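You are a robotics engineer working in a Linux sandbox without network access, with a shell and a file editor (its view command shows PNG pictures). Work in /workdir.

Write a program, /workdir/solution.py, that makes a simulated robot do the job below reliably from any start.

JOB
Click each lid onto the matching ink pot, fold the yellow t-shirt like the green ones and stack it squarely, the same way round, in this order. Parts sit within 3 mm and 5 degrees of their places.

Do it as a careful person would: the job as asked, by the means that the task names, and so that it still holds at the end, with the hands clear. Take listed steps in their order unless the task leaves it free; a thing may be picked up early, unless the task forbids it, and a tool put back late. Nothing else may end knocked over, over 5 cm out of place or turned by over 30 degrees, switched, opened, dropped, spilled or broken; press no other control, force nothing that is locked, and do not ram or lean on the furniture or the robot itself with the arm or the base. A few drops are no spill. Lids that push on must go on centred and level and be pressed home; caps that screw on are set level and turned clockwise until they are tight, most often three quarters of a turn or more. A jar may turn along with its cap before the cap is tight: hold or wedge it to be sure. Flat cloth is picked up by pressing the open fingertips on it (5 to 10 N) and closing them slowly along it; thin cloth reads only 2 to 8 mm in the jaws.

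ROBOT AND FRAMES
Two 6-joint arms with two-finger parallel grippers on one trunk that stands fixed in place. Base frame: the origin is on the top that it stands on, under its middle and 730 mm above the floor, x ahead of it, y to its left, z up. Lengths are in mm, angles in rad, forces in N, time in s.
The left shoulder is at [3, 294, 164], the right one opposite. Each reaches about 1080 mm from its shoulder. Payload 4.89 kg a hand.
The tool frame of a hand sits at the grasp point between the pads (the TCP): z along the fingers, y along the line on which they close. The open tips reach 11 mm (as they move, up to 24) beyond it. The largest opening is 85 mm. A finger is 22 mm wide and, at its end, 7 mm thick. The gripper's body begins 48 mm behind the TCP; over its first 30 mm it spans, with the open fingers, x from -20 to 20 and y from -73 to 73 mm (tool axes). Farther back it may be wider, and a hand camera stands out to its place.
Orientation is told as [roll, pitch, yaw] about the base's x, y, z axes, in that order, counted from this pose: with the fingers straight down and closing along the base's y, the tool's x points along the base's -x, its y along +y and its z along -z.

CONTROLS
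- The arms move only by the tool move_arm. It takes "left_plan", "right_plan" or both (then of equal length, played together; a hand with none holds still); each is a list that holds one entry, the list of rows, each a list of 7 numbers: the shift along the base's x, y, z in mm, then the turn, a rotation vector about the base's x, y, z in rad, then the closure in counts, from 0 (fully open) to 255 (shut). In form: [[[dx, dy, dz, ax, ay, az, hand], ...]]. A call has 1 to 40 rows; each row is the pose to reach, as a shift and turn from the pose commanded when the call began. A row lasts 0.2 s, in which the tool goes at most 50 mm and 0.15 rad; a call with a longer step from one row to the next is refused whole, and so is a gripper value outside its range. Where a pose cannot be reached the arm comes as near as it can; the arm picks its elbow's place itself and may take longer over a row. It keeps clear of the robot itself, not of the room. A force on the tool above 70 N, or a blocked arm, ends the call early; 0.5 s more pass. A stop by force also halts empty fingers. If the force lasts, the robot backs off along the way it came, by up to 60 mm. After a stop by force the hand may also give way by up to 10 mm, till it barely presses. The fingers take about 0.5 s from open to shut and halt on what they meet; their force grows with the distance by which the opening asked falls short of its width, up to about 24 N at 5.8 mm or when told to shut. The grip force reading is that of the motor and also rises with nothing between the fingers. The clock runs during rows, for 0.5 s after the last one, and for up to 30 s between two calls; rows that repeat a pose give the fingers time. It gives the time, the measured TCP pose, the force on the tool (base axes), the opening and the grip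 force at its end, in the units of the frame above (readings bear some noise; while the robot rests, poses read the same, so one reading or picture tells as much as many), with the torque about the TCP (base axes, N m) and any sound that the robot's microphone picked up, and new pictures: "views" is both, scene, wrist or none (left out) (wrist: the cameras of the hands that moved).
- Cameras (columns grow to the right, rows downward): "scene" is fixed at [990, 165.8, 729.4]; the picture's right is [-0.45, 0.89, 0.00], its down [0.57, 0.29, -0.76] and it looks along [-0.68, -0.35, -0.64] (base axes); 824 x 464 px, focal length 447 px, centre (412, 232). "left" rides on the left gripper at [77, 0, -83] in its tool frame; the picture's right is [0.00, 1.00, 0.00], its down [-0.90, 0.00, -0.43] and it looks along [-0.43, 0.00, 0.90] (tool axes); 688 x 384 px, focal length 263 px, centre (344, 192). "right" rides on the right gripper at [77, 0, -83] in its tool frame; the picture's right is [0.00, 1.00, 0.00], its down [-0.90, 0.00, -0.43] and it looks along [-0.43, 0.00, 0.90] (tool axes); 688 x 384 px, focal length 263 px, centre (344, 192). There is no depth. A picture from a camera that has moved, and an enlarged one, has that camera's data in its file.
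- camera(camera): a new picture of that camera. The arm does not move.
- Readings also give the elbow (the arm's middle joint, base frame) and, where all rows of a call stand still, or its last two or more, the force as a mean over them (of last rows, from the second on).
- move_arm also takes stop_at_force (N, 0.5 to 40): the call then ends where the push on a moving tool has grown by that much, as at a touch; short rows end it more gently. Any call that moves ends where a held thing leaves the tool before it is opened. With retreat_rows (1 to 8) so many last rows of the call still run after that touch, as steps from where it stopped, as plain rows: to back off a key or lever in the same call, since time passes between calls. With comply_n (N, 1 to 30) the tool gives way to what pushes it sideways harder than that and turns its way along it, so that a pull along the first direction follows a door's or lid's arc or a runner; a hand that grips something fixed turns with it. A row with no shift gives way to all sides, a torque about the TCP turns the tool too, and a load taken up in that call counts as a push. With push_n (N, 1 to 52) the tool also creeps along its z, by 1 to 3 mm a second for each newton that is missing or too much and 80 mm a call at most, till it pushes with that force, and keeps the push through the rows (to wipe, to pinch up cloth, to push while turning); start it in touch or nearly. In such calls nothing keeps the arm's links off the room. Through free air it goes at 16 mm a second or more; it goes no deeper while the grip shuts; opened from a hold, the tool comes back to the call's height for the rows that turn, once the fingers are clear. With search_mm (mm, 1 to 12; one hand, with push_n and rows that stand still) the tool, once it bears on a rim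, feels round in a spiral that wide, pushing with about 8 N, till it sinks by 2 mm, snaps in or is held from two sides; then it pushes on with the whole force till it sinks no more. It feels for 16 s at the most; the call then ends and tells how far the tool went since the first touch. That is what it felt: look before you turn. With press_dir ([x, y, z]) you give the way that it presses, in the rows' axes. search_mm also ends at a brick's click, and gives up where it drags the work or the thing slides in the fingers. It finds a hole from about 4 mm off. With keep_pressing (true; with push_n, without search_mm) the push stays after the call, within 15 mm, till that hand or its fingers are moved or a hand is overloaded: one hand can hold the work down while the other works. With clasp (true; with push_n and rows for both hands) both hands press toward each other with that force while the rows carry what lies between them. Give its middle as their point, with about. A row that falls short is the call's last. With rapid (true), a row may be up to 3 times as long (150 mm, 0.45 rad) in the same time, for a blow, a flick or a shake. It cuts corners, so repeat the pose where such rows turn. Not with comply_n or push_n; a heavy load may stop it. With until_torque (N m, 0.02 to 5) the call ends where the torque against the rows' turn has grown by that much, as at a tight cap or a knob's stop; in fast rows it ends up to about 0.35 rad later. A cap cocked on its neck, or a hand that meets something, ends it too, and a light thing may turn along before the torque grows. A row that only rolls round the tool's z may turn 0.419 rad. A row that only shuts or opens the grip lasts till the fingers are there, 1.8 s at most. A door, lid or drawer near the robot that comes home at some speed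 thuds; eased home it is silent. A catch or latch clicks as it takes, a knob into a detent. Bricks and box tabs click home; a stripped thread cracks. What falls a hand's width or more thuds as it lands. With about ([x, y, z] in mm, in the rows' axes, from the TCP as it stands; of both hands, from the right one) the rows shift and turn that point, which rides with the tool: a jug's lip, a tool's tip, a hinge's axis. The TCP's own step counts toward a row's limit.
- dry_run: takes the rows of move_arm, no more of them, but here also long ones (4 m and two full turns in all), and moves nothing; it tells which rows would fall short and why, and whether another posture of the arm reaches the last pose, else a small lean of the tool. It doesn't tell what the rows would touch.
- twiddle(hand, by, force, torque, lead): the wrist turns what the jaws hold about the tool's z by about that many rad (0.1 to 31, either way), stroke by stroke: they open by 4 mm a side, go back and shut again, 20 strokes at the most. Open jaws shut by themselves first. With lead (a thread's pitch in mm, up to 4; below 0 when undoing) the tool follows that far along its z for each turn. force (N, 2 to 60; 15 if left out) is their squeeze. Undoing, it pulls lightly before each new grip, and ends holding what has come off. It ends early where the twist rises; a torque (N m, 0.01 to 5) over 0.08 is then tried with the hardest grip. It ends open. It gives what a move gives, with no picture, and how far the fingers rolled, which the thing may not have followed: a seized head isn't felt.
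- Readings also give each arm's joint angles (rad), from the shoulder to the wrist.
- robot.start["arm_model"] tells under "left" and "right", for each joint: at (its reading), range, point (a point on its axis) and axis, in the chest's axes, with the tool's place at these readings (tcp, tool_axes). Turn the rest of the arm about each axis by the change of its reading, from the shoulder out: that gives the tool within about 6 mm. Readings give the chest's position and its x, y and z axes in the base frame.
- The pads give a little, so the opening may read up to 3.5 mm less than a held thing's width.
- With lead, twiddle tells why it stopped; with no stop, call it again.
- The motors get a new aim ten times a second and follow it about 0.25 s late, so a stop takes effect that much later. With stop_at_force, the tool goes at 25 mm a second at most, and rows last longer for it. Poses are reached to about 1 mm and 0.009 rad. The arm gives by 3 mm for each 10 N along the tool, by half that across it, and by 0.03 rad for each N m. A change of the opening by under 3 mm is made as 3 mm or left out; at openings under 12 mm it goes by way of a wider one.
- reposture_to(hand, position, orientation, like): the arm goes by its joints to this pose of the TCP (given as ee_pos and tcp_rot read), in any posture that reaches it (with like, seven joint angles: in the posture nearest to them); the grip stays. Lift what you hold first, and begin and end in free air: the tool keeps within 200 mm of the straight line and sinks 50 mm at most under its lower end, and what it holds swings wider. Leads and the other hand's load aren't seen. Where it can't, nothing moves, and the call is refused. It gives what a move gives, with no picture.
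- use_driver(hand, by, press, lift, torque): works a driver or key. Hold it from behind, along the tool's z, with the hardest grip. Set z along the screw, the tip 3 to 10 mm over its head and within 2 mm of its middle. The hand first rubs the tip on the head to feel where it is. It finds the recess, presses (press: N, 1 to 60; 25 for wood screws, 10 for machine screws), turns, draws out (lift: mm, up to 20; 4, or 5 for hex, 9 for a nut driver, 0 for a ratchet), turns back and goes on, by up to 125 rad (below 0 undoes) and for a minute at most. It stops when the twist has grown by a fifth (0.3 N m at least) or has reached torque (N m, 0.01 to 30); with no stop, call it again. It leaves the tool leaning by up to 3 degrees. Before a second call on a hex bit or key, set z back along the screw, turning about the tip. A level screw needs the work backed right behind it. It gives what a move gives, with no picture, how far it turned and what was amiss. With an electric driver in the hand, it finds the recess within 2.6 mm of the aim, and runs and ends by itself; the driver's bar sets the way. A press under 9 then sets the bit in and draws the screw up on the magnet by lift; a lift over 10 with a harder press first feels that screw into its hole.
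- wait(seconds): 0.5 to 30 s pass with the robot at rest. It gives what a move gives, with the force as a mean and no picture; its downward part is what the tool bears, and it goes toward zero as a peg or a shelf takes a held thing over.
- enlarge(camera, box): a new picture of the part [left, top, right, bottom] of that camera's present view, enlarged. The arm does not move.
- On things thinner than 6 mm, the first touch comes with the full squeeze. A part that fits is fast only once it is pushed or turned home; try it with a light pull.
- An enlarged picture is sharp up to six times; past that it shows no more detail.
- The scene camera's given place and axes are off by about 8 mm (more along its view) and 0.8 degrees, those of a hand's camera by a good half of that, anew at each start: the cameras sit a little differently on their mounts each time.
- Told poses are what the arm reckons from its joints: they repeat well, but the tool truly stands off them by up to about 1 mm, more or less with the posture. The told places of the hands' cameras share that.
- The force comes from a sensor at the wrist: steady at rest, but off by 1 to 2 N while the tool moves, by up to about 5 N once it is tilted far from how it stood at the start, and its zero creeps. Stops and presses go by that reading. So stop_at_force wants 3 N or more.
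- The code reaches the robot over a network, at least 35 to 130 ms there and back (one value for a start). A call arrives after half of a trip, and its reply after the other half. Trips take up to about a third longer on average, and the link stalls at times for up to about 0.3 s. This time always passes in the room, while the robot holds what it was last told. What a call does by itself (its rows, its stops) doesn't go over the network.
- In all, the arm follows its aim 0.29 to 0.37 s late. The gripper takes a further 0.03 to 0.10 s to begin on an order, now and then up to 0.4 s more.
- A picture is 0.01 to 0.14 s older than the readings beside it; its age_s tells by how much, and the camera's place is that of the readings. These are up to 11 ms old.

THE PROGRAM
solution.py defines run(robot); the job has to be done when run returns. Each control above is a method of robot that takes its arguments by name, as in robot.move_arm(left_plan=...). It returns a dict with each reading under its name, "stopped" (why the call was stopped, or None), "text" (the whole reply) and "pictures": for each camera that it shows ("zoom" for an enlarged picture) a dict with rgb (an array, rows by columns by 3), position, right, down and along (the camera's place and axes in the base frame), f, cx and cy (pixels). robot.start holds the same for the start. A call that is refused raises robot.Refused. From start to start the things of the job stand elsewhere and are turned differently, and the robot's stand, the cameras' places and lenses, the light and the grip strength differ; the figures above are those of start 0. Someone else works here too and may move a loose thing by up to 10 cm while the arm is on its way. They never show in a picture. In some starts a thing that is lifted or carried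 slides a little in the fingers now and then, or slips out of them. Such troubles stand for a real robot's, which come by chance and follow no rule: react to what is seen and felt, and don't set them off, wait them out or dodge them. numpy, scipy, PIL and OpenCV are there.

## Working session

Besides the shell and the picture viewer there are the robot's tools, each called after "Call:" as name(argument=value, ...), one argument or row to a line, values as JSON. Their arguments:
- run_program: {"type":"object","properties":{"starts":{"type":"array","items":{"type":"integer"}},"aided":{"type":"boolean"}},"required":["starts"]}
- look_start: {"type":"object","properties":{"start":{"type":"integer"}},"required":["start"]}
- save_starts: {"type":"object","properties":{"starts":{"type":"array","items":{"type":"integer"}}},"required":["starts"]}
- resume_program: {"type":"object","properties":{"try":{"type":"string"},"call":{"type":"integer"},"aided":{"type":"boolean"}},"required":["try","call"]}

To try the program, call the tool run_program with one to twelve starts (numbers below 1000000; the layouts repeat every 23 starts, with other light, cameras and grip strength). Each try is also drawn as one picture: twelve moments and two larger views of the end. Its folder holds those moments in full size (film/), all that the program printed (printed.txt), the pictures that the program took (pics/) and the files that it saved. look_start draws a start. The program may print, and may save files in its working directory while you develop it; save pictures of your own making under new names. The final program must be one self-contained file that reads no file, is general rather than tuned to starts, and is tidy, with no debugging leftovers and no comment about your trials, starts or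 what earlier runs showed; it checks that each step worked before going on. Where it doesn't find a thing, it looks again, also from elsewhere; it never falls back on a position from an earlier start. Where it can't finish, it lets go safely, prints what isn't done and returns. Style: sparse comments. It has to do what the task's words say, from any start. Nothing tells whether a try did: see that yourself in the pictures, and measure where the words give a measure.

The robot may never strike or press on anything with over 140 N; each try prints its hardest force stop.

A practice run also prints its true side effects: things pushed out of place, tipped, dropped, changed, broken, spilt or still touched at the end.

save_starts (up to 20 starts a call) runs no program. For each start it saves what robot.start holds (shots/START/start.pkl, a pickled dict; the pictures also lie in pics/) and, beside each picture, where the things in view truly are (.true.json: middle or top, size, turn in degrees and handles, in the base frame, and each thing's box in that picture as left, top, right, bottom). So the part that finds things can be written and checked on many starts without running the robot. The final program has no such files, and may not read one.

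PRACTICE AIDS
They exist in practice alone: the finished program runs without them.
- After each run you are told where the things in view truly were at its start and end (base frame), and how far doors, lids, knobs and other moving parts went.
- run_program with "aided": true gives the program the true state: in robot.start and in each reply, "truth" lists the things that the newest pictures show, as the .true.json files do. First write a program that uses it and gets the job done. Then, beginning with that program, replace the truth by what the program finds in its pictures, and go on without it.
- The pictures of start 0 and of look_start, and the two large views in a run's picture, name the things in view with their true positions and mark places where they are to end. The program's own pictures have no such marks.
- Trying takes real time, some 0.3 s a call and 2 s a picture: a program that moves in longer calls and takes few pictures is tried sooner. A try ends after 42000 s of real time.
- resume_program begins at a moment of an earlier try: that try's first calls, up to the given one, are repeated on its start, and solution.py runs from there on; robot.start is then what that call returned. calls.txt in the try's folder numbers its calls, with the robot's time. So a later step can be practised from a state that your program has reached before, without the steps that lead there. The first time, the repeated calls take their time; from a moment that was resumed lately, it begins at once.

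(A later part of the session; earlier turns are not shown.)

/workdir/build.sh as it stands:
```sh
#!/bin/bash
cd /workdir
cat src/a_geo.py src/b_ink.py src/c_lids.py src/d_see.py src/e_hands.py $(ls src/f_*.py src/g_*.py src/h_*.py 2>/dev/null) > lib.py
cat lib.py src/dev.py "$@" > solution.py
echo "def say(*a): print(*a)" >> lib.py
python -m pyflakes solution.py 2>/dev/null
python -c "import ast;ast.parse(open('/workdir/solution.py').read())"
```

```bash
cd /workdir && sed -n 330,610p src/g_job.py && cat src/h_run.py src/xdev.py src/x15.py
```

```text
                if body.flat() and self.fold_cost(lie) < max(OUT_OF_REACH, self.goals[0][0] + 1):
                    if sum(body.wings) > 425 and min(body.wings) > 205 or smoothed or not self.smooth_sleeves(body):
                        return body
                    smoothed = True
                    continue
            smoothed, shorts = False, []
            if not self.lay_anew(body):
                self.by_tips(shirt)
        raise Unfinished("the shirt could not be spread out")

    # folding

    def side_choices(self, lie, s, cuff, hem, z):
        """Ways to fold in a side by its sleeve and its lower end, or by the one of these that still lies out."""
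        inward, choices = -s * lie.left, []
        out = [s * lie.local(p)[0] - HALF for p in (cuff, hem)]
        sleeves = [(2 * abs(a), [side_way(cuff + 32 * inward + 10 * lie.down, inward, 2 * out[0] - 66, z, a)])
                   for a in (0, 0.6, -0.6, 1.2, -1.2) if out[0] > 55]
        ends = [(up / 25 + 2 * abs(a),
                 [side_way(hem + 26 * inward - (16 + up) * lie.down, inward, 2 * out[1] - less, 11.0, a)])
                for up, less in ((0, 42), (50, 54), (100, 54)) for a in (0, 0.6, -0.6) if out[1] > 40]
        for cost, upper in sleeves or [(0, [])]:
            choices += [(cost + more, self.plan(upper + lower)) for more, lower in ends or [(0, [])] if upper + lower]
        return choices

    def half_choices(self, lie, corners):
        return [(slide / 30 + 3 * (scoop == 0),
                 self.plan(half_ways(lie, corners, slide, scoop), opening=46, inward=0.3, strict=1.5))
                for slide in (0, 50) for scoop in (-0.12, 0)]

    def tuck_choices(self, shirt, lie):
        """Ways to draw in the place at which the strip bulges most."""
        lie, length, width = box_of(shirt, lie)
        across, down = lie.local(shirt.outline * [1, 1, 0])
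        k = np.abs(across).argmax()
        bulge, inward = abs(across[k]) - np.clip(width / 2, HALF - 6, HALF + 3), -np.sign(across[k]) * lie.left
        pick = lie.spot(across[k], np.clip(down[k], 45, length - 20)) + 22 * inward
        say('bulge', bulge, across[k], down[k], width)  # dev
        return [(2 * abs(a), self.plan([side_way(pick, inward, 2 * bulge + 4, 18.0, a)]))
                for a in (0, 0.6, -0.6) if bulge > 12]

    def fold_in(self, choices):
        grip = self.ready(choices)
        if grip is None:
            return False
        if grip.take():
            for hand, way in grip.ways.items():
                # where only the upper ply is caught, the lower one lags behind
                if self.arms.width(hand) < 2.9 and norm(way[-1, :2] - way[0, :2]) < 130:
                    way[:, :2] += np.outer(np.linspace(0, 14, len(way)), unit(way[-1, :2] - way[0, :2]))
            grip.move(22, finish=True)
        grip.release(floor=6)
        return True

    def fold_sides(self, body):
        """Folds both sides in, as far as the hands reach them; gives the outline that this leaves."""
        lie, shirt = body.lie, body.shirt
        for s, z in ((-1, 12.0), (1, 18.0)):
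            for _ in range(3):
                cuff, hem = marks_of(shirt, lie)
                choices = self.side_choices(lie, s, cuff[s], hem[s], z)
                if not choices:
                    break
                if not self.fold_in(choices):
                    return shirt
                shirt = self.look()
            # the other side makes up half of what this crease lies off its line
            across, down = lie.local(shirt.points * [1, 1, 0])
            crease = np.median([extent(s * across, down, row)[1] for row in range(60, 400, 40)])
            lie = Lie(lie.spot(s * np.clip(crease - HALF, -20, 20) / 2, 0.0), lie.angle)
        for _ in range(3):
            if not self.fold_in(self.tuck_choices(shirt, lie)):
                break
            shirt = self.look()
        return shirt

    def fold_half(self, shirt, lie):
        """Folds the hem up to the shoulders; false if the strip has lost its shape."""
        inset = 0.0
        for _ in range(5):
            lie, length, width = box_of(shirt, lie)
            lie = Lie(lie.spot(0, 8.0), lie.angle)
            corners = {s: (across - s * inset, down) for s, (across, down) in corners_of(shirt, lie).items()}
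            say('strip', length, width, corners)  # dev
            if length < 380 or abs(width - 2 * HALF) > 35:
                return False
            grip = self.ready(self.half_choices(lie, corners))
            if grip is None:
                if not self.draw_on(shirt, lie, 40, apart=width - 36):
                    return False
            elif grip.take(9, 12) and grip.move(28, len(grip.ways["left"]) - 5):
                apart = min(width - 28, corners[1][0] - corners[-1][0] - 2)
                grip.widen(min(apart, grip.stretch(apart)))
                devpeek(self, 'halfway', (grip.tips('left') + grip.tips('right')) / 2 - 70 * Z, 150)  # dev
                if grip.move(28):
                    grip.release(30, 13)
                    self.spot = lie.spot(0, FOLD / 2)
                    return True
            if grip:
                grip.undo()
                inset = (inset + 11) % 27
            shirt = self.look()
        return False

    # stacking

    def push_choices(self, face, toward, distance):
        """Ways to push level against a point with the sides of the fingertips, the best first."""
        choices = []
        for flip, pitch in ((0, 0.12), (0, 0.3), (0, 0.55), (np.pi, 0.12), (np.pi, 0.3), (np.pi, 0.55), (np.pi, 0.8)):
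            r = lean(tool(heading(toward) + flip), toward, pitch)
            p = face + 11 * (np.cos(pitch) + np.sin(pitch)) * (Z - toward)
            steps = ((-30, 110), (-22, 0), (distance / 2, 0), (distance, 0), (distance - 25, 110))
            way = np.array([p + u * toward + z * Z for u, z in steps])
            for hand in HANDS:
                cost, parking = self.arms.rate(hand, way[None], r)
                choices.append((cost[0] + 6 * abs(pitch - 0.3) + flip / 3, hand, parking[0], way, r))
        return sorted((choice for choice in choices if np.isfinite(choice[0])), key=lambda choice: choice[0])

    def push(self, face, toward, distance, opening=85.0):
        """Pushes against a point; gives how far beyond it the fingertips went."""
        arms = self.arms
        for _, hand, parking, way, r in self.push_choices(face, toward, distance):
            way = way - (tip_reach(opening) - 11) * r[:, 2]
            if (arms.enter(hand, way[0], r, parking, counts(opening))
                    and arms.possible({hand: [(p, r, 0.0) for p in way[1:]]})):
                down = arms.go(hand, (way[1],), step=5, stop_at_force=5) or arms.pos(hand)[2] < way[1, 2] + 8
                if down and arms.go(hand, (way[1] + 30 * toward,), step=8):
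                    arms.go(hand, (way[3],), step=min(16, distance / 3))
                gone = max(0.0, distance + (arms.pos(hand) - way[3]) @ toward)
                say('shove', hand, gone > distance - 8, distance * toward, arms.force(hand), odd(arms.last))  # dev
                back = arms.pos(hand) - 24 * down * toward
                arms.go(hand, (back,), (at(back, way[0, 2]),), step=25)
                return gone
        return 0.0

    def shove(self, shift):
        """Slides the pile along one of its axes; true if it went all the way."""
        pile, toward, distance = self.table.pile, unit(shift), norm(shift)
        gone = self.push(pile.lie.neck + pile.face(toward), toward, distance) if distance >= 10 else 0.0
        pile.lie = Lie(pile.lie.neck + gone * toward, pile.lie.angle)
        return gone > distance - 10

    def trim(self, shirt, lie):
        """Pats in what sticks out at a side of the stacked shirt; false if nothing does."""
        out, face, toward = bulge_of(shirt, lie)
        allowed = 7 if np.ptp(lie.local(shirt.outline)[0]) > Pile.width + 21 else 13
        say('note', 'out%.0f' % out)  # dev
        return out > allowed and self.push(at(face, Pile.top - 4), toward, out + 4, opening=24.0) > 0

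    def stack_plan(self, lie, corners, shift=0.0):
        pile, length = self.table.pile, (corners[1][1] + corners[-1][1]) / 2
        goal = Lie(pile.lie.spot(4.5, 5 - length / 2) + shift, pile.lie.angle)
        return self.plan(stack_ways(lie, corners, goal, pile.top), shift, opening=BITE + 14, inward=0.2, stiff=12.0)

    def bundle(self, lie):
        """The folded shirt: its outline, its axes from the neck, and the corners of its fold."""
        floor = Pile.top * bool(self.stacked)
        shirt = self.look(415 + floor, 150, 15 + floor, True)
        _, length, width = box_of(shirt, lie)  # dev
        lie = box_of(shirt, lie)[0]
        lie = Lie(lie.spot(0, 8.0), lie.angle)
        say('bundle', length, width, corners_of(shirt, lie))  # dev
        return shirt, lie, corners_of(shirt, lie)

    def moves_of_pile(self, shirt, lie, corners):
        """The two pushes, toward the robot and then sideways, that bring the pile within reach of both hands."""
        pile = self.table.pile
        side = pile.lie.left * np.sign((shirt.middle - pile.lie.neck) @ pile.lie.left)
        others = np.vstack([shirt.outline, BASES["right"] + 110 * RING])
        best, least = None, np.inf
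        shifts = product((0, *range(60, 461, 20)), range(0, 271, 30))
        for extra, back, over in sorted((u / 130 + v / 70 + (v > 0), v, u) for u, v in shifts):
            first, second = -back * pile.lie.down, over * side
            end = pile.lie.neck + first + second
            if extra + 1.5 > least or min(pile.distance(others - first - u * second).min() for u in (0, 0.5, 1)) < 12:
                continue
            cost = extra + self.stack_plan(lie, corners, first + second + 14 * (pile.lie.down - side))().cost
            for start, shift in zip((pile.lie.neck, end - second, end, end - second), (first, second, -second, -first)):
                if cost < least and norm(shift) > 0:
                    pushes = self.push_choices(start + pile.face(unit(shift)), unit(shift), norm(shift))
                    cost += pushes[0][0] / 2 if pushes else np.inf
            if cost < least:
                best, least = (first, second), cost
        say('moves', least, best)  # dev
        if best is None:
            raise Unfinished("both hands cannot reach the pile")
        return best

    def return_pile(self):
        for _ in range(5):
            pile = self.table.pile
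            shift = self.home - pile.lie.neck
            if norm(shift) < 20:
                return
            for axis in (pile.lie.left, pile.lie.down):
                self.shove((shift @ axis) * axis)
            self.find_stack()
        if norm(self.home - self.table.pile.lie.neck) > 40:
            raise Unfinished("the pile is not back in its place")

    def find_stack(self):
        """Finds the pile again, by the yellow shirt if that lies on it."""
        pile = self.table.pile
        if self.stacked:
            self.spot = pile.lie.neck
            shirt, lie, _ = self.bundle(pile.lie)
            pile.lie = Lie(shirt.middle - self.stacked[0], lie.angle - self.stacked[1])
        else:
            self.look_pile()

    def misfit(self, shirt, lie):
        """How far the stacked shirt lies off the pile, and how far it is from neat, both as shares of what will do."""
        pile = self.table.pile
        size = np.array([pile.width + 3, pile.length + 4])
        lie, length, width = box_of(shirt, lie)
        collar = collar_of(shirt, lie)
        outline = np.array(pile.lie.local(shirt.outline))
        edges = np.array([outline.max(1), -outline.min(1)]) - size / 2
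        out = np.abs(lie.local(shirt.outline)[0]).max() - width / 2
        place = max(np.abs(edges).max() / 25, abs(wrap(lie.angle - pile.lie.angle)) / 0.19)
        aside = 2 if collar is None else abs(lie.local(collar)[0]) / 32
        shape = max(*np.abs(size - [width, length]) / 25, out / 15, aside)
        say('misfit', edges.ravel(), round(np.degrees(wrap(lie.angle - pile.lie.angle))), round(width), round(length), round(out), collar is not None and round(lie.local(collar)[0]))  # dev
        return place, shape

    def stack(self, lie):
        """Turns the folded shirt over onto the pile, and lays it again if it is askew; true if it lies there neatly."""
        shirt, lie, corners = self.bundle(lie)
        drift = self.look_pile() - self.home
        self.home = self.home + max(0.0, norm(drift) - 25) * unit(drift)
        place = shape = np.inf
        for attempt in range(4):
            size = np.array(corners[1]) + corners[-1] * np.array([-1, 1])
            if abs(size[0] - 2 * HALF) > 45 or abs(size[1] / 2 - FOLD) > 50:
                break
            if not self.stacked:
                all(map(self.shove, self.moves_of_pile(shirt, lie, corners)))
                self.look_pile()
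            pile = self.table.pile
            grip = self.ready([(0, self.stack_plan(lie, corners))])
            if grip is None:
                continue
            if grip.take(9, 12) and min(map(self.arms.width, HANDS)) > 3 and grip.move(22, 3):
                devpeek(self, 'carry', (grip.tips('left') + grip.tips('right')) / 2 - 90 * Z, 170)  # dev
                grip.move(16, finish=True)
                grip.release(30, pile.top)
                self.spot, lie, self.stacked = pile.lie.neck, pile.lie, (0.0, 0.0)
            else:
                grip.undo()
            shirt, lie, corners = self.bundle(lie)
            if self.stacked:
                for _ in range(2):
                    if not self.trim(shirt, lie):
                        break
                    shirt, lie, corners = self.bundle(lie)
                devtruth(self, 'laid')  # dev
                self.stacked = shirt.middle - pile.lie.neck, lie.angle - pile.lie.angle
                place, shape = self.misfit(shirt, lie)
                say('note', 'M%.2f/%.2f' % (place, shape))  # dev
                if place < 0.85 + 0.1 * attempt or shape > 1.1:
                    break
        return max(place, shape) < 1.1

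    def put_away(self):
        self.survey()
        for _ in range(FOLDING_TRIES):
            body, self.stacked = self.spread(), None
            if self.fold_half(self.fold_sides(body), body.lie):
                try:
                    if self.stack(body.lie):
                        return
                finally:
                    self.return_pile()
        raise Unfinished("the shirt does not lie neatly folded on the pile")


# ---------------------------------------------------------------- the job

def stand_clear(arms):
    """Sets down what a hand still holds, and takes both hands up."""
    for hand in HANDS:
        if arms.grip[hand] > 250 and arms.width(hand) > 1:
            arms.go(hand, (at(arms.pos(hand), 30),), step=5, stop_at_force=4)
            arms.go(hand, (None, None, counts(50)))
    for hand in HANDS:
        if arms.pos(hand)[2] < 170:
            arms.go(hand, (at(arms.pos(hand), 190),), step=30)


def run(robot):
    arms, undone = Arms(robot), []
    arms.robot = Spy(robot)  # dev

    def attempt(what, step, *args):
        try:
            step(*args)
        except Exception as trouble:
            devtrouble()  # dev
            undone.append(f"{what} ({trouble})")
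            stand_clear(arms)

    pots = Pots(arms)
    attempt("the lids", pots.survey)
    for colour in pots.order:
        if not LIDS: break  # dev
        attempt(f"the {colour} lid", pots.close, colour)
    shirt = Shirt(arms, list(pots.pots.values()))
    attempt("the shirt", shirt.put_away)
    stand_clear(arms)
    devend(shirt)  # dev
    print("Not done: " + "; ".join(undone) if undone else "Done.")
N = [0]
def devlook(self, pic, shirt):
    import sys
    names = [sys._getframe(k).f_code.co_name for k in (2, 3)]
    tag = {'by_cuffs': 'T', 'spread': 'spread', 'bundle': 'home' if names[1] == 'find_stack' else 'end' if self.stacked else 'half'}.get(names[0], 'side')
    N[0] += 1
    t = truth(self.arms.robot.last_camera, 'yellow')
    keep('v_%02d%s' % (N[0], tag), pic, t)
    self.last_truth = t and t[0]
    say('look', N[0], tag, 't=%.0f' % self.arms.last['time_s'], shirt and shirt.cut, t and {k: v for k, v in t[0].items() if k in ('own_corners', 'lies_open', 'neck', 'top_z')})
def devpeek(self, tag, spot, half=260):
    N[0] += 1
    peek(self.arms, '%02d%s' % (N[0], tag), spot, half)
def devpile(self, fit, lie, pic):
    t = truth(self.arms.robot.last_camera, 'folded green')
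    N[0] += 1
    keep('p_%02d' % N[0], pic, t)
    say('pile', round(fit, 2), lie.neck[:2], round(np.degrees(wrap(lie.angle)), 1), [(x['centre'][:2], x['yaw'] - 90) for x in t])
def devtruth(self, tag):
    r = self.arms.robot.camera(camera='scene')
    g, y = truth(r, 'folded green'), truth(r, 'yellow')
    if g and y:
        t = max(g, key=lambda x: x['centre'][2]); l = Lie(t['centre'], np.radians(t['yaw'] - 90))
        say('truth', tag, 'corners', np.array(l.local(np.array(y[0]['corners']))).T.round().tolist(), 'neck', np.array(l.local(np.array(y[0]['neck']))), 'top', y[0]['top_z'], [(x['centre'][:2], x['yaw'] - 90) for x in g])
CHEAT = False
def devpair(self, pair):
    t = getattr(self, 'last_truth', None)
    if t:
        oc = np.array(t['own_corners'])
        say('pair', [['hem0', 'hem1', 'cuff2', 'cuff3'][norm((oc - p[0])[:, :2]).argmin()] + ':%.0f' % norm((oc - p[0])[:, :2]).min() for p in pair], 'apart', round(norm(pair[0][0] - pair[1][0])))
    return pair
class Spy:
    def __init__(s, robot): s.r = robot; s.last_camera = {}
    def __getattr__(s, k): return getattr(s.r, k)
    def camera(s, **k):
        s.last_camera = s.r.camera(**k); return s.last_camera

LIDS = True
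def devtrouble():
    import traceback
    say(traceback.format_exc()[-600:])
def devend(S):
    if S.table and S.table.pile:
        devtruth(S, 'home')
        devpeek(S, 'end', S.table.pile.lie.neck + 50 * Z, 170)
    say('end t=%.0f' % S.arms.last['time_s'])

LIDS = False
TRIES, ROUNDS = 14, 1
_fetch = Shirt.fetch
FIRST = [True]
def fetch(self, shirt, tip, outward):
    if FIRST[0]:
        FIRST[0] = False
        a = heading(outward) + (1.6, -1.6, 3.1, 0.9)[start_no() % 4]
        tips = [t for t in shirt.tips() if self.table.hold(*t[:2], 24) is not None and norm(t[0] - tip) > 30]
        tip, outward = max(tips, key=lambda t: unit(t[0] - shirt.middle) @ level(a))[:2]
    return _fetch(self, shirt, tip, outward)
Shirt.fetch = fetch
```

```bash
cd /workdir && cat src/e_hands.py src/dev.py
```

```text
# ---------------------------------------------------------------- handling cloth
# A stop on a hand's way is (x, y, z, facing, tilt): where the fingertips are, the direction along which they close,
# and how far the fingers point back against that direction.
# A style is (flip, pitch at the pinch, pitch afterwards, share of the tilt that is made).

LEANS = (0, -0.3, 0.3, -0.6, 0.6, -0.85, 0.85)
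STYLES = np.array([(flip, a, b, share) for flip in (0, 1) for a in LEANS for b in LEANS for share in (1, 0.5, 0, -0.5)
                   if abs(a - b) < 0.7])


def stop(point, z, facing, tilt=0.0):
    return np.array([point[0], point[1], z, facing, tilt], float)


def arc(start, end, facing, rise, z, tilt):
    """The stops that take an edge over a crease."""
    return np.array([stop(start + (end - start) * (1 - np.cos(np.pi * u)) / 2, rise * np.sin(np.pi * u) + z * u,
                          facing, tilt * u) for u in np.linspace(0, 1, 7)])


def along(stops, steps):
    return np.stack([np.interp(steps, np.arange(len(stops)), column) for column in np.transpose(stops)], 1)


def cloth_poses(stops, flip, pitch, share):
    """Tool poses for stops; a pitch above zero points the fingers to the right of the facing."""
    stops = np.asarray(stops, float)
    facing, tilt, pitch, flip = np.broadcast_arrays(stops[..., 3], stops[..., 4] * share, pitch, flip)
    euler = np.stack([-pitch, -tilt, facing - np.pi / 2], -1).reshape(-1, 3)
    r = Rotation.from_euler("yxz", euler).as_matrix().reshape(facing.shape + (3, 3)) @ DOWN
    corner = np.clip(pitch / 0.3, -1, 1)[..., None] * 6 * r[..., 0]
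    p = stops[..., :3] - TIP_SHUT * r[..., 2] - corner + 5 * np.abs(np.sin(pitch))[..., None] * Z
    return p, r * np.where(flip[..., None, None] > 0, [-1.0, -1.0, 1.0], 1.0)


def tip_reach(width):
    return np.sqrt(57 ** 2 - (width / 2 - 6) ** 2) - 32.4


def jaw_shift(r, facing, width, sweep):
    """How an open hand stands off so that its lower tip keeps its height and, with sweep, one tip its place."""
    shorter = (TIP_SHUT - tip_reach(width)) * r[:, 2]
    ahead = width / 2 * r[:, 1] * np.sign(r[:, 1] @ level(facing))
    return at(shorter - sweep * ahead, shorter[2] + abs(ahead[2]))


def style_costs(hand, stops, inward, strict, stiff, things):
    """For each style, the joint angles along a way that begins with a pinch, and what it costs."""
    steps = np.arange(0, len(stops) - 0.9, 0.5)
    pitch = STYLES[:, 1:2] + (STYLES[:, 2:3] - STYLES[:, 1:2]) * np.clip((steps - 1) / min(3, len(stops) - 3), 0, 1)
    share = 1 + (STYLES[:, 3:] - 1) * np.clip(steps - 1, 0, 1)
    q = joints(hand, *cloth_poses(along(stops, steps), STYLES[:, :1], pitch, share))
    wish = 4 * STYLES[:, 1] ** 2 + 2 * (STYLES[:, 2] - inward) ** 2 + strict * (1 - STYLES[:, 3]) ** 2
    wish += stiff * (STYLES[:, 2] - STYLES[:, 1]) ** 2
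    cost = np.full(len(STYLES), np.inf)
    fit = (np.nan_to_num(np.abs(np.diff(q, axis=1)).max((1, 2)), nan=9) < 2.2) & (wish < 12)
    fit &= (np.minimum(q - LIMITS[0], LIMITS[1] - q) > -0.02).all((1, 2))
    if fit.any():
        rows = q[fit].reshape(-1, 6)
        spare = np.minimum(room(hand, rows), gaps(part(limbs(hand, rows)[2], slice(4, -1)), things).min((1, 2)) - 4)
        spare = spare.reshape(fit.sum(), -1).min(1)
        cost[fit] = np.where(spare > -4, (np.maximum(20 - spare, 0) / 12) ** 2, np.inf)
    return q, cost + wish


def tips_cost(way, opening, sweep, things):
    """What it costs that the fingertips come near some things: open at the pinch, on their way and as they leave."""
    jaws = way[0, :3] + np.outer(np.array([-1, 1]) - sweep, level(way[0, 3])) * opening / 2
    points = np.vstack([jaws, way[:, :3], way[-1, :3] + 50 * np.sign(way[-1, 4]) * level(way[-1, 3]) + 8 * Z]) + 12 * Z
    spare = gaps((points[:-1], points[1:], np.full(len(points) - 1, 12.0)), things).min()
    return (min(spare, 0) / 3) ** 2 if spare > -9 else np.inf


class Pinch:
    """One or both hands on the cloth, from the choice of their postures to letting go."""

    def __init__(self, arms, ways, things, opening=38.0, sweep=1.0, inward=0.0, strict=2.0, stiff=0.0):
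        self.arms, self.ways, self.hands = arms, {h: np.array(way) for h, way in ways.items()}, list(ways)
        self.opening, self.sweep = opening, sweep
        self.cost, self.style, self.parking, self.now, self.gone, self.trail = np.inf, {}, None, {}, 0, []
        found = {}
        for hand, way in self.ways.items():
            near = tips_cost(way, opening, sweep, things)
            if np.isinf(near):
                return
            toward = self.ways.get(OTHER[hand], way)[-1, :2] - way[-1, :2]
            above = way[0] + [*(-sweep * opening / 2 * level(way[0, 3])[:2]), 80, 0, 0]
            after = way[-1] + [*(48 * np.sign(way[-1, 4]) * level(way[-1, 3])[:2]), 80, 0, 0]
            side = np.sign(toward @ level(way[-1, 3] - np.pi / 2)[:2])
            q, cost = style_costs(hand, np.vstack([above, way, after]), inward * side, strict, stiff, things)
            for angles in (angles for which, angles in arms.refused if which == hand):
                cost = cost + 5 * np.exp(-(np.nan_to_num(norm(q - angles), nan=9).min(1) / 0.25) ** 2)
            cost = cost + near + 0.05 * np.nan_to_num(np.abs(q[:, 0] - arms.angles(hand)).sum(1))
            found[hand] = [(cost[k], k, q[k]) for k in np.argsort(cost)[:36] if np.isfinite(cost[k])]
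            if not found[hand]:
                return
        hand, other = self.hands[0], OTHER[self.hands[0]]
        partners = found.get(other, [(0, None, arms.angles(other))] + [(0.4, a, parked(a)) for a in PARKING])
        first = [(cost, k, part(limbs(hand, q)[2], slice(1, None))) for cost, k, q in found[hand]]
        second = [(cost, k, limbs(other, q)[2]) for cost, k, q in partners]
        for (a, k, body), (b, j, beside) in sorted(product(first, second), key=lambda ab: ab[0][0] + ab[1][0]):
            if a + b >= self.cost:
                break
            spare = gaps(body, beside).min() - 24
            cost = a + b + (max(20 - spare, 0) / 12) ** 2
            if spare > -4 and cost < self.cost:
                self.cost, self.style = cost, {hand: STYLES[k]}
                if other in ways:
                    self.style[other] = STYLES[j]
                else:
                    self.parking = j

    def poses(self, hand, stops, gone):
        flip, pitch, later, share = self.style[hand]
        pitch = pitch + (later - pitch) * np.clip(gone / min(3, len(self.ways[hand]) - 1), 0, 1)
        return cloth_poses(stops, flip, pitch, 1 + (share - 1) * np.clip(gone, 0, 1))

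    def opened(self, hand, width):
        p, r = self.poses(hand, self.ways[hand][0], 0)
        return p + jaw_shift(r, self.ways[hand][0, 3], width, self.sweep), r, counts(width)

    def approach(self):
        """Brings the open hands over their places; true if the arms can go the whole way from there."""
        arms = self.arms
        low = {h: self.opened(h, self.opening) for h in self.hands}
        above = {h: (p + 75 * Z, r, grip) for h, (p, r, grip) in low.items()}
        if self.parking is not None:
            spot, axes, _ = limbs(OTHER[self.hands[0]], parked(self.parking))
            above[OTHER[self.hands[0]]] = (spot[0], axes[0], None)
        if not arms.travel_both(above):
            return False
        steps = np.arange(0, len(self.ways[self.hands[0]]) - 0.9, 0.5)
        return arms.possible({h: [low[h], *((*pose, 255.0) for pose in zip(*self.poses(h, along(way, steps), steps)))]
                              for h, way in self.ways.items()})

    def take(self, push=7.0, depth=8.0):
        """Presses the open fingertips on the cloth and shuts them along it; true if every hand holds some."""
        arms = self.arms
        widths = np.r_[self.opening, np.linspace(self.opening, 0, int(np.ceil(self.opening / 11)) + 1), 0]
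        rows = {h: [self.opened(h, width) for width in widths] for h in self.hands}
        self.now = {h: self.ways[h][0] for h in self.hands}
        if arms.follow(arms.route({h: [(rows[h][0][0] + (depth + z) * Z,) for z in (18, 0)] for h in self.hands}, 30)):
            grips = [counts(self.opening)] + [grip for *_, grip in rows[self.hands[0]]]
            paths = {h: [(p + depth * Z, r, grip) for (p, r, _), grip in zip(path, grips)] for h, path in rows.items()}
            arms.follow(paths, push_n=push, press_dir=[0.0, 0.0, -1.0])
        say('pinch', {h: (self.style[h], self.tips(h), arms.width(h)) for h in self.hands}, odd(arms.last))  # dev
        return self.holding()

    def holders(self):
        return [h for h in self.hands if 1.0 < self.arms.width(h) < 30 and self.arms.grip[h] > 250]

    def holding(self):
        return self.holders() == self.hands

    def play(self, ways, step, ramp=3, onward=1, finish=False, **options):
        """Goes through stops, easing in and out; with finish, also after one of the hands has lost the cloth."""
        arms = self.arms
        ways = {h: np.vstack([self.now[h], ways[h]]) for h in self.hands}
        count = len(ways[self.hands[0]])
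        fine = np.linspace(0, count - 1, 8 * count - 7)
        legs = []
        for hand, way in ways.items():
            p, r = self.poses(hand, along(way, fine), self.gone + onward * fine)
            legs += [norm(np.diff(p, axis=0)) / step, norm(rotvec(r[1:] @ r[:-1].transpose(0, 2, 1))) / 0.135]
        clock = np.r_[0, np.cumsum(np.max(legs, 0) + 1e-6)]
        n = 1
        while (pace := np.minimum(np.minimum(np.arange(n) + 1, n - np.arange(n)) / ramp, 1)).sum() < clock[-1]:
            n += 1
        steps = np.interp(np.cumsum(pace) / pace.sum() * clock[-1], clock, fine)
        poses = {h: self.poses(h, along(way, steps), self.gone + onward * steps) for h, way in ways.items()}
        row = 0
        for _ in self.hands:
            rows = {h: [(*pose, 255.0) for pose in zip(p[row:], r[row:])] for h, (p, r) in poses.items()}
            lead = arms.route({h: [path[0]] for h, path in rows.items()})
            done = arms.follow({h: lead[h] + path[1:] for h, path in rows.items()}, **options)
            say('move', done, {h: (self.tips(h), arms.width(h), arms.force(h)) for h in self.hands}, odd(arms.last))  # dev
            row = n - 1 if done else int(np.argmin(sum(norm(p - arms.pos(h)) for h, (p, _) in poses.items())))
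            if not (finish and "left the tool" in arms.last["text"] and self.holders()):
                break
        self.trail += [{h: (p[k], r[k], 255.0) for h, (p, r) in poses.items()} for k in range(row + 1)]
        self.gone += onward * (count - 1)
        self.now = {h: along(way, steps)[row] for h, way in ways.items()}
        return done and self.holding()

    def move(self, step, until=None, **options):
        """Goes on through the planned stops; true if the cloth is still held."""
        return self.play({h: way[self.gone + 1:until and until + 1] for h, way in self.ways.items()}, step, **options)

    def apart(self, stops, hand):
        d = stops[hand] - stops[OTHER[hand]]
        return d * [1, 1, 0, 0, 0] / norm(d[..., :2])[..., None]

    def stretch(self, most):
        """Draws the hands apart till the cloth is taut, to some width at most; gives the width."""
        spare = (most - norm((self.now["left"] - self.now["right"])[:2])) / 2
        if spare > 2:
            self.play({h: [self.now[h] + spare * self.apart(self.now, h)] for h in HANDS}, 5, 1, 0, stop_at_force=3.5)
        return norm(self.tips("left") - self.tips("right"))

    def widen(self, width):
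        """Sets how far apart the hands are at the stops still to come."""
        extra = (width - norm((self.ways["left"] - self.ways["right"])[:, :2]))[:, None] / 2
        self.ways = {h: way + extra * self.apart(self.ways, h) for h, way in self.ways.items()}

    def undo(self):
        """Goes back the way it came, and lets go there."""
        arms = self.arms
        if self.trail and self.holders():
            if arms.follow(arms.route({h: [rows[h] for rows in self.trail[::-1]] for h in self.hands})):
                self.now = {h: way[0] * [1, 1, 1, 1, 0] for h, way in self.ways.items()}
        self.release()

    def tips(self, hand):
        p, r = self.arms.pose(hand)
        flip, _, pitch, _ = self.style[hand]
        return p + TIP_SHUT * r[:, 2] + (1 - 2 * flip) * np.clip(pitch / 0.3, -1, 1) * 6 * r[:, 0]

    def release(self, opening=26.0, floor=0.0):
        """Opens, and draws the lower finger out from under the cloth."""
        arms, ways = self.arms, {}
        for hand, (*_, facing, tilt) in self.now.items():
            p, r = arms.aim[hand]
            low = (p + TIP_SHUT * r[:, 2])[2] - (opening / 2 + 7) * abs(r[2, 1]) - 11 * abs(r[2, 0])
            p = p + max(0.0, floor + 2 - low) * Z
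            away = 40 * np.sign(tilt) * bool(self.trail) * level(facing)
            ways[hand] = [(p, r, counts(opening)), (p, r), (p + away + 6 * Z, r), (p + away + 70 * Z, r)]
        if ways:
            arms.follow(arms.route(ways, 25))
        self.now = {}


def pinch(arms, things, *ways, **options):
    """The better way to share one or two ways between the hands."""
    orders = [(h,) for h in HANDS] if len(ways) == 1 else [HANDS, HANDS[::-1]]
    choices = [Pinch(arms, dict(zip(order, ways)), things, **options) for order in orders]
    return min(choices, key=lambda choice: choice.cost)


import time, pickle, os
T0 = time.time()
LOG = open('log.txt', 'w')
def say(*a):
    print('[%.0f]' % (time.time() - T0), *a, file=LOG, flush=True)
def keep(name, pic, extra=None):
    pickle.dump((pic, extra), open(name + '.pkl', 'wb'))
def snap(name, pic):
    return
    cv2.imwrite(name + '.png', pic['rgb'][..., ::-1])
def truth(reply, name):
    return [x for x in reply.get('truth') or [] if name in x['name']]
def start_no():
    return int(os.getcwd().split('start')[-1].split('_')[0])
def odd(r):
    return [l[:150] for l in r['text'].split('\n') if not any(k in l for k in ('_ee_pos', '_rot', '_force', '_torque', '_width', 'joint angles', 'joints allow', 'elbow:', 'chest', 'time_s', 'mean force'))]
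np.set_printoptions(precision=1, suppress=True, linewidth=200)
def _truth(self, name):
    r = self.robot.camera(camera='scene') if self.robot.start.get('truth') else {}
    t = truth(r, name)
    return t[0] if t else None
def _err(self, colour, top, normal):
    t = _truth(self, colour + ' pot lid')
    return t and (top - 5.5 * normal - t['centre'], t['tilt'])
def _perr(self, k, rim):
    t = _truth(self, 'ink pot strip')
    return t and (rim - t['centre'] - 52 * (k - 2) * level(np.radians(t['yaw'] - 90)), t['tilt'])
Arms.err, Arms.perr = _err, _perr
def snap2(name, pic):
    cv2.imwrite(name + '.png', pic['rgb'][..., ::-1])
def ytruth(A, tag=''):
    r = A.robot.camera(camera='scene')
    snap2('s_' + tag, r['pictures']['scene'])
    t = truth(r, 'yellow')
    if t:
        t = t[0]
        say('truth', tag, 't=%.0f' % A.last['time_s'], {k: v for k, v in t.items() if k in ('own_corners', 'lies_open', 'neck', 'top_z', 'size', 'yaw')})
        return t
def look(A, tag, spot, distance=570, hands=HANDS, z=5.0, radius=230):
    hand = A.view(at(spot, 0), distance, hands, radius=radius)
    r = A.robot.camera(camera=hand)
    pic = corrected(r['pictures'][hand], A.mount[hand])
    pic['robot'] = robot_pixels(A, hand, pic)
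    t = truth(r, 'yellow')
    keep('v_' + tag, pic, t)
    say('look', tag, hand, 't=%.0f' % A.last['time_s'], t and {k: v for k, v in t[0].items() if k in ('own_corners', 'lies_open', 'neck', 'top_z')})
    return find_shirt(pic, spot, z=z), t and t[0]
def peek(A, tag, spot, half=260):
    pic = A.robot.camera(camera='scene')['pictures']['scene']
    pic = corrected(pic, np.zeros(8)); spot = np.array(spot, float)
    size = np.clip(pic['f'] * half / ((spot - pic['position']) @ pic['along']), 40, 230) * np.array([824 / 464, 1])
    m = np.clip(project(pic, spot), size, [824, 464] - size)
    snap2('z_' + tag, A.robot.enlarge(camera='scene', box=[int(v) for v in (*(m - size), *(m + size))])['pictures']['zoom'])
```

```bash
cd /workdir && ./build.sh src/xdev.py && grep -n "HALF, FOLD" solution.py && wc solution.py
```

```text
1708:HALF, FOLD = 90.0, 230.0  # how far the creases lie from the shirt's middle line and from its neck
  2613  17913 135310 solution.py
```

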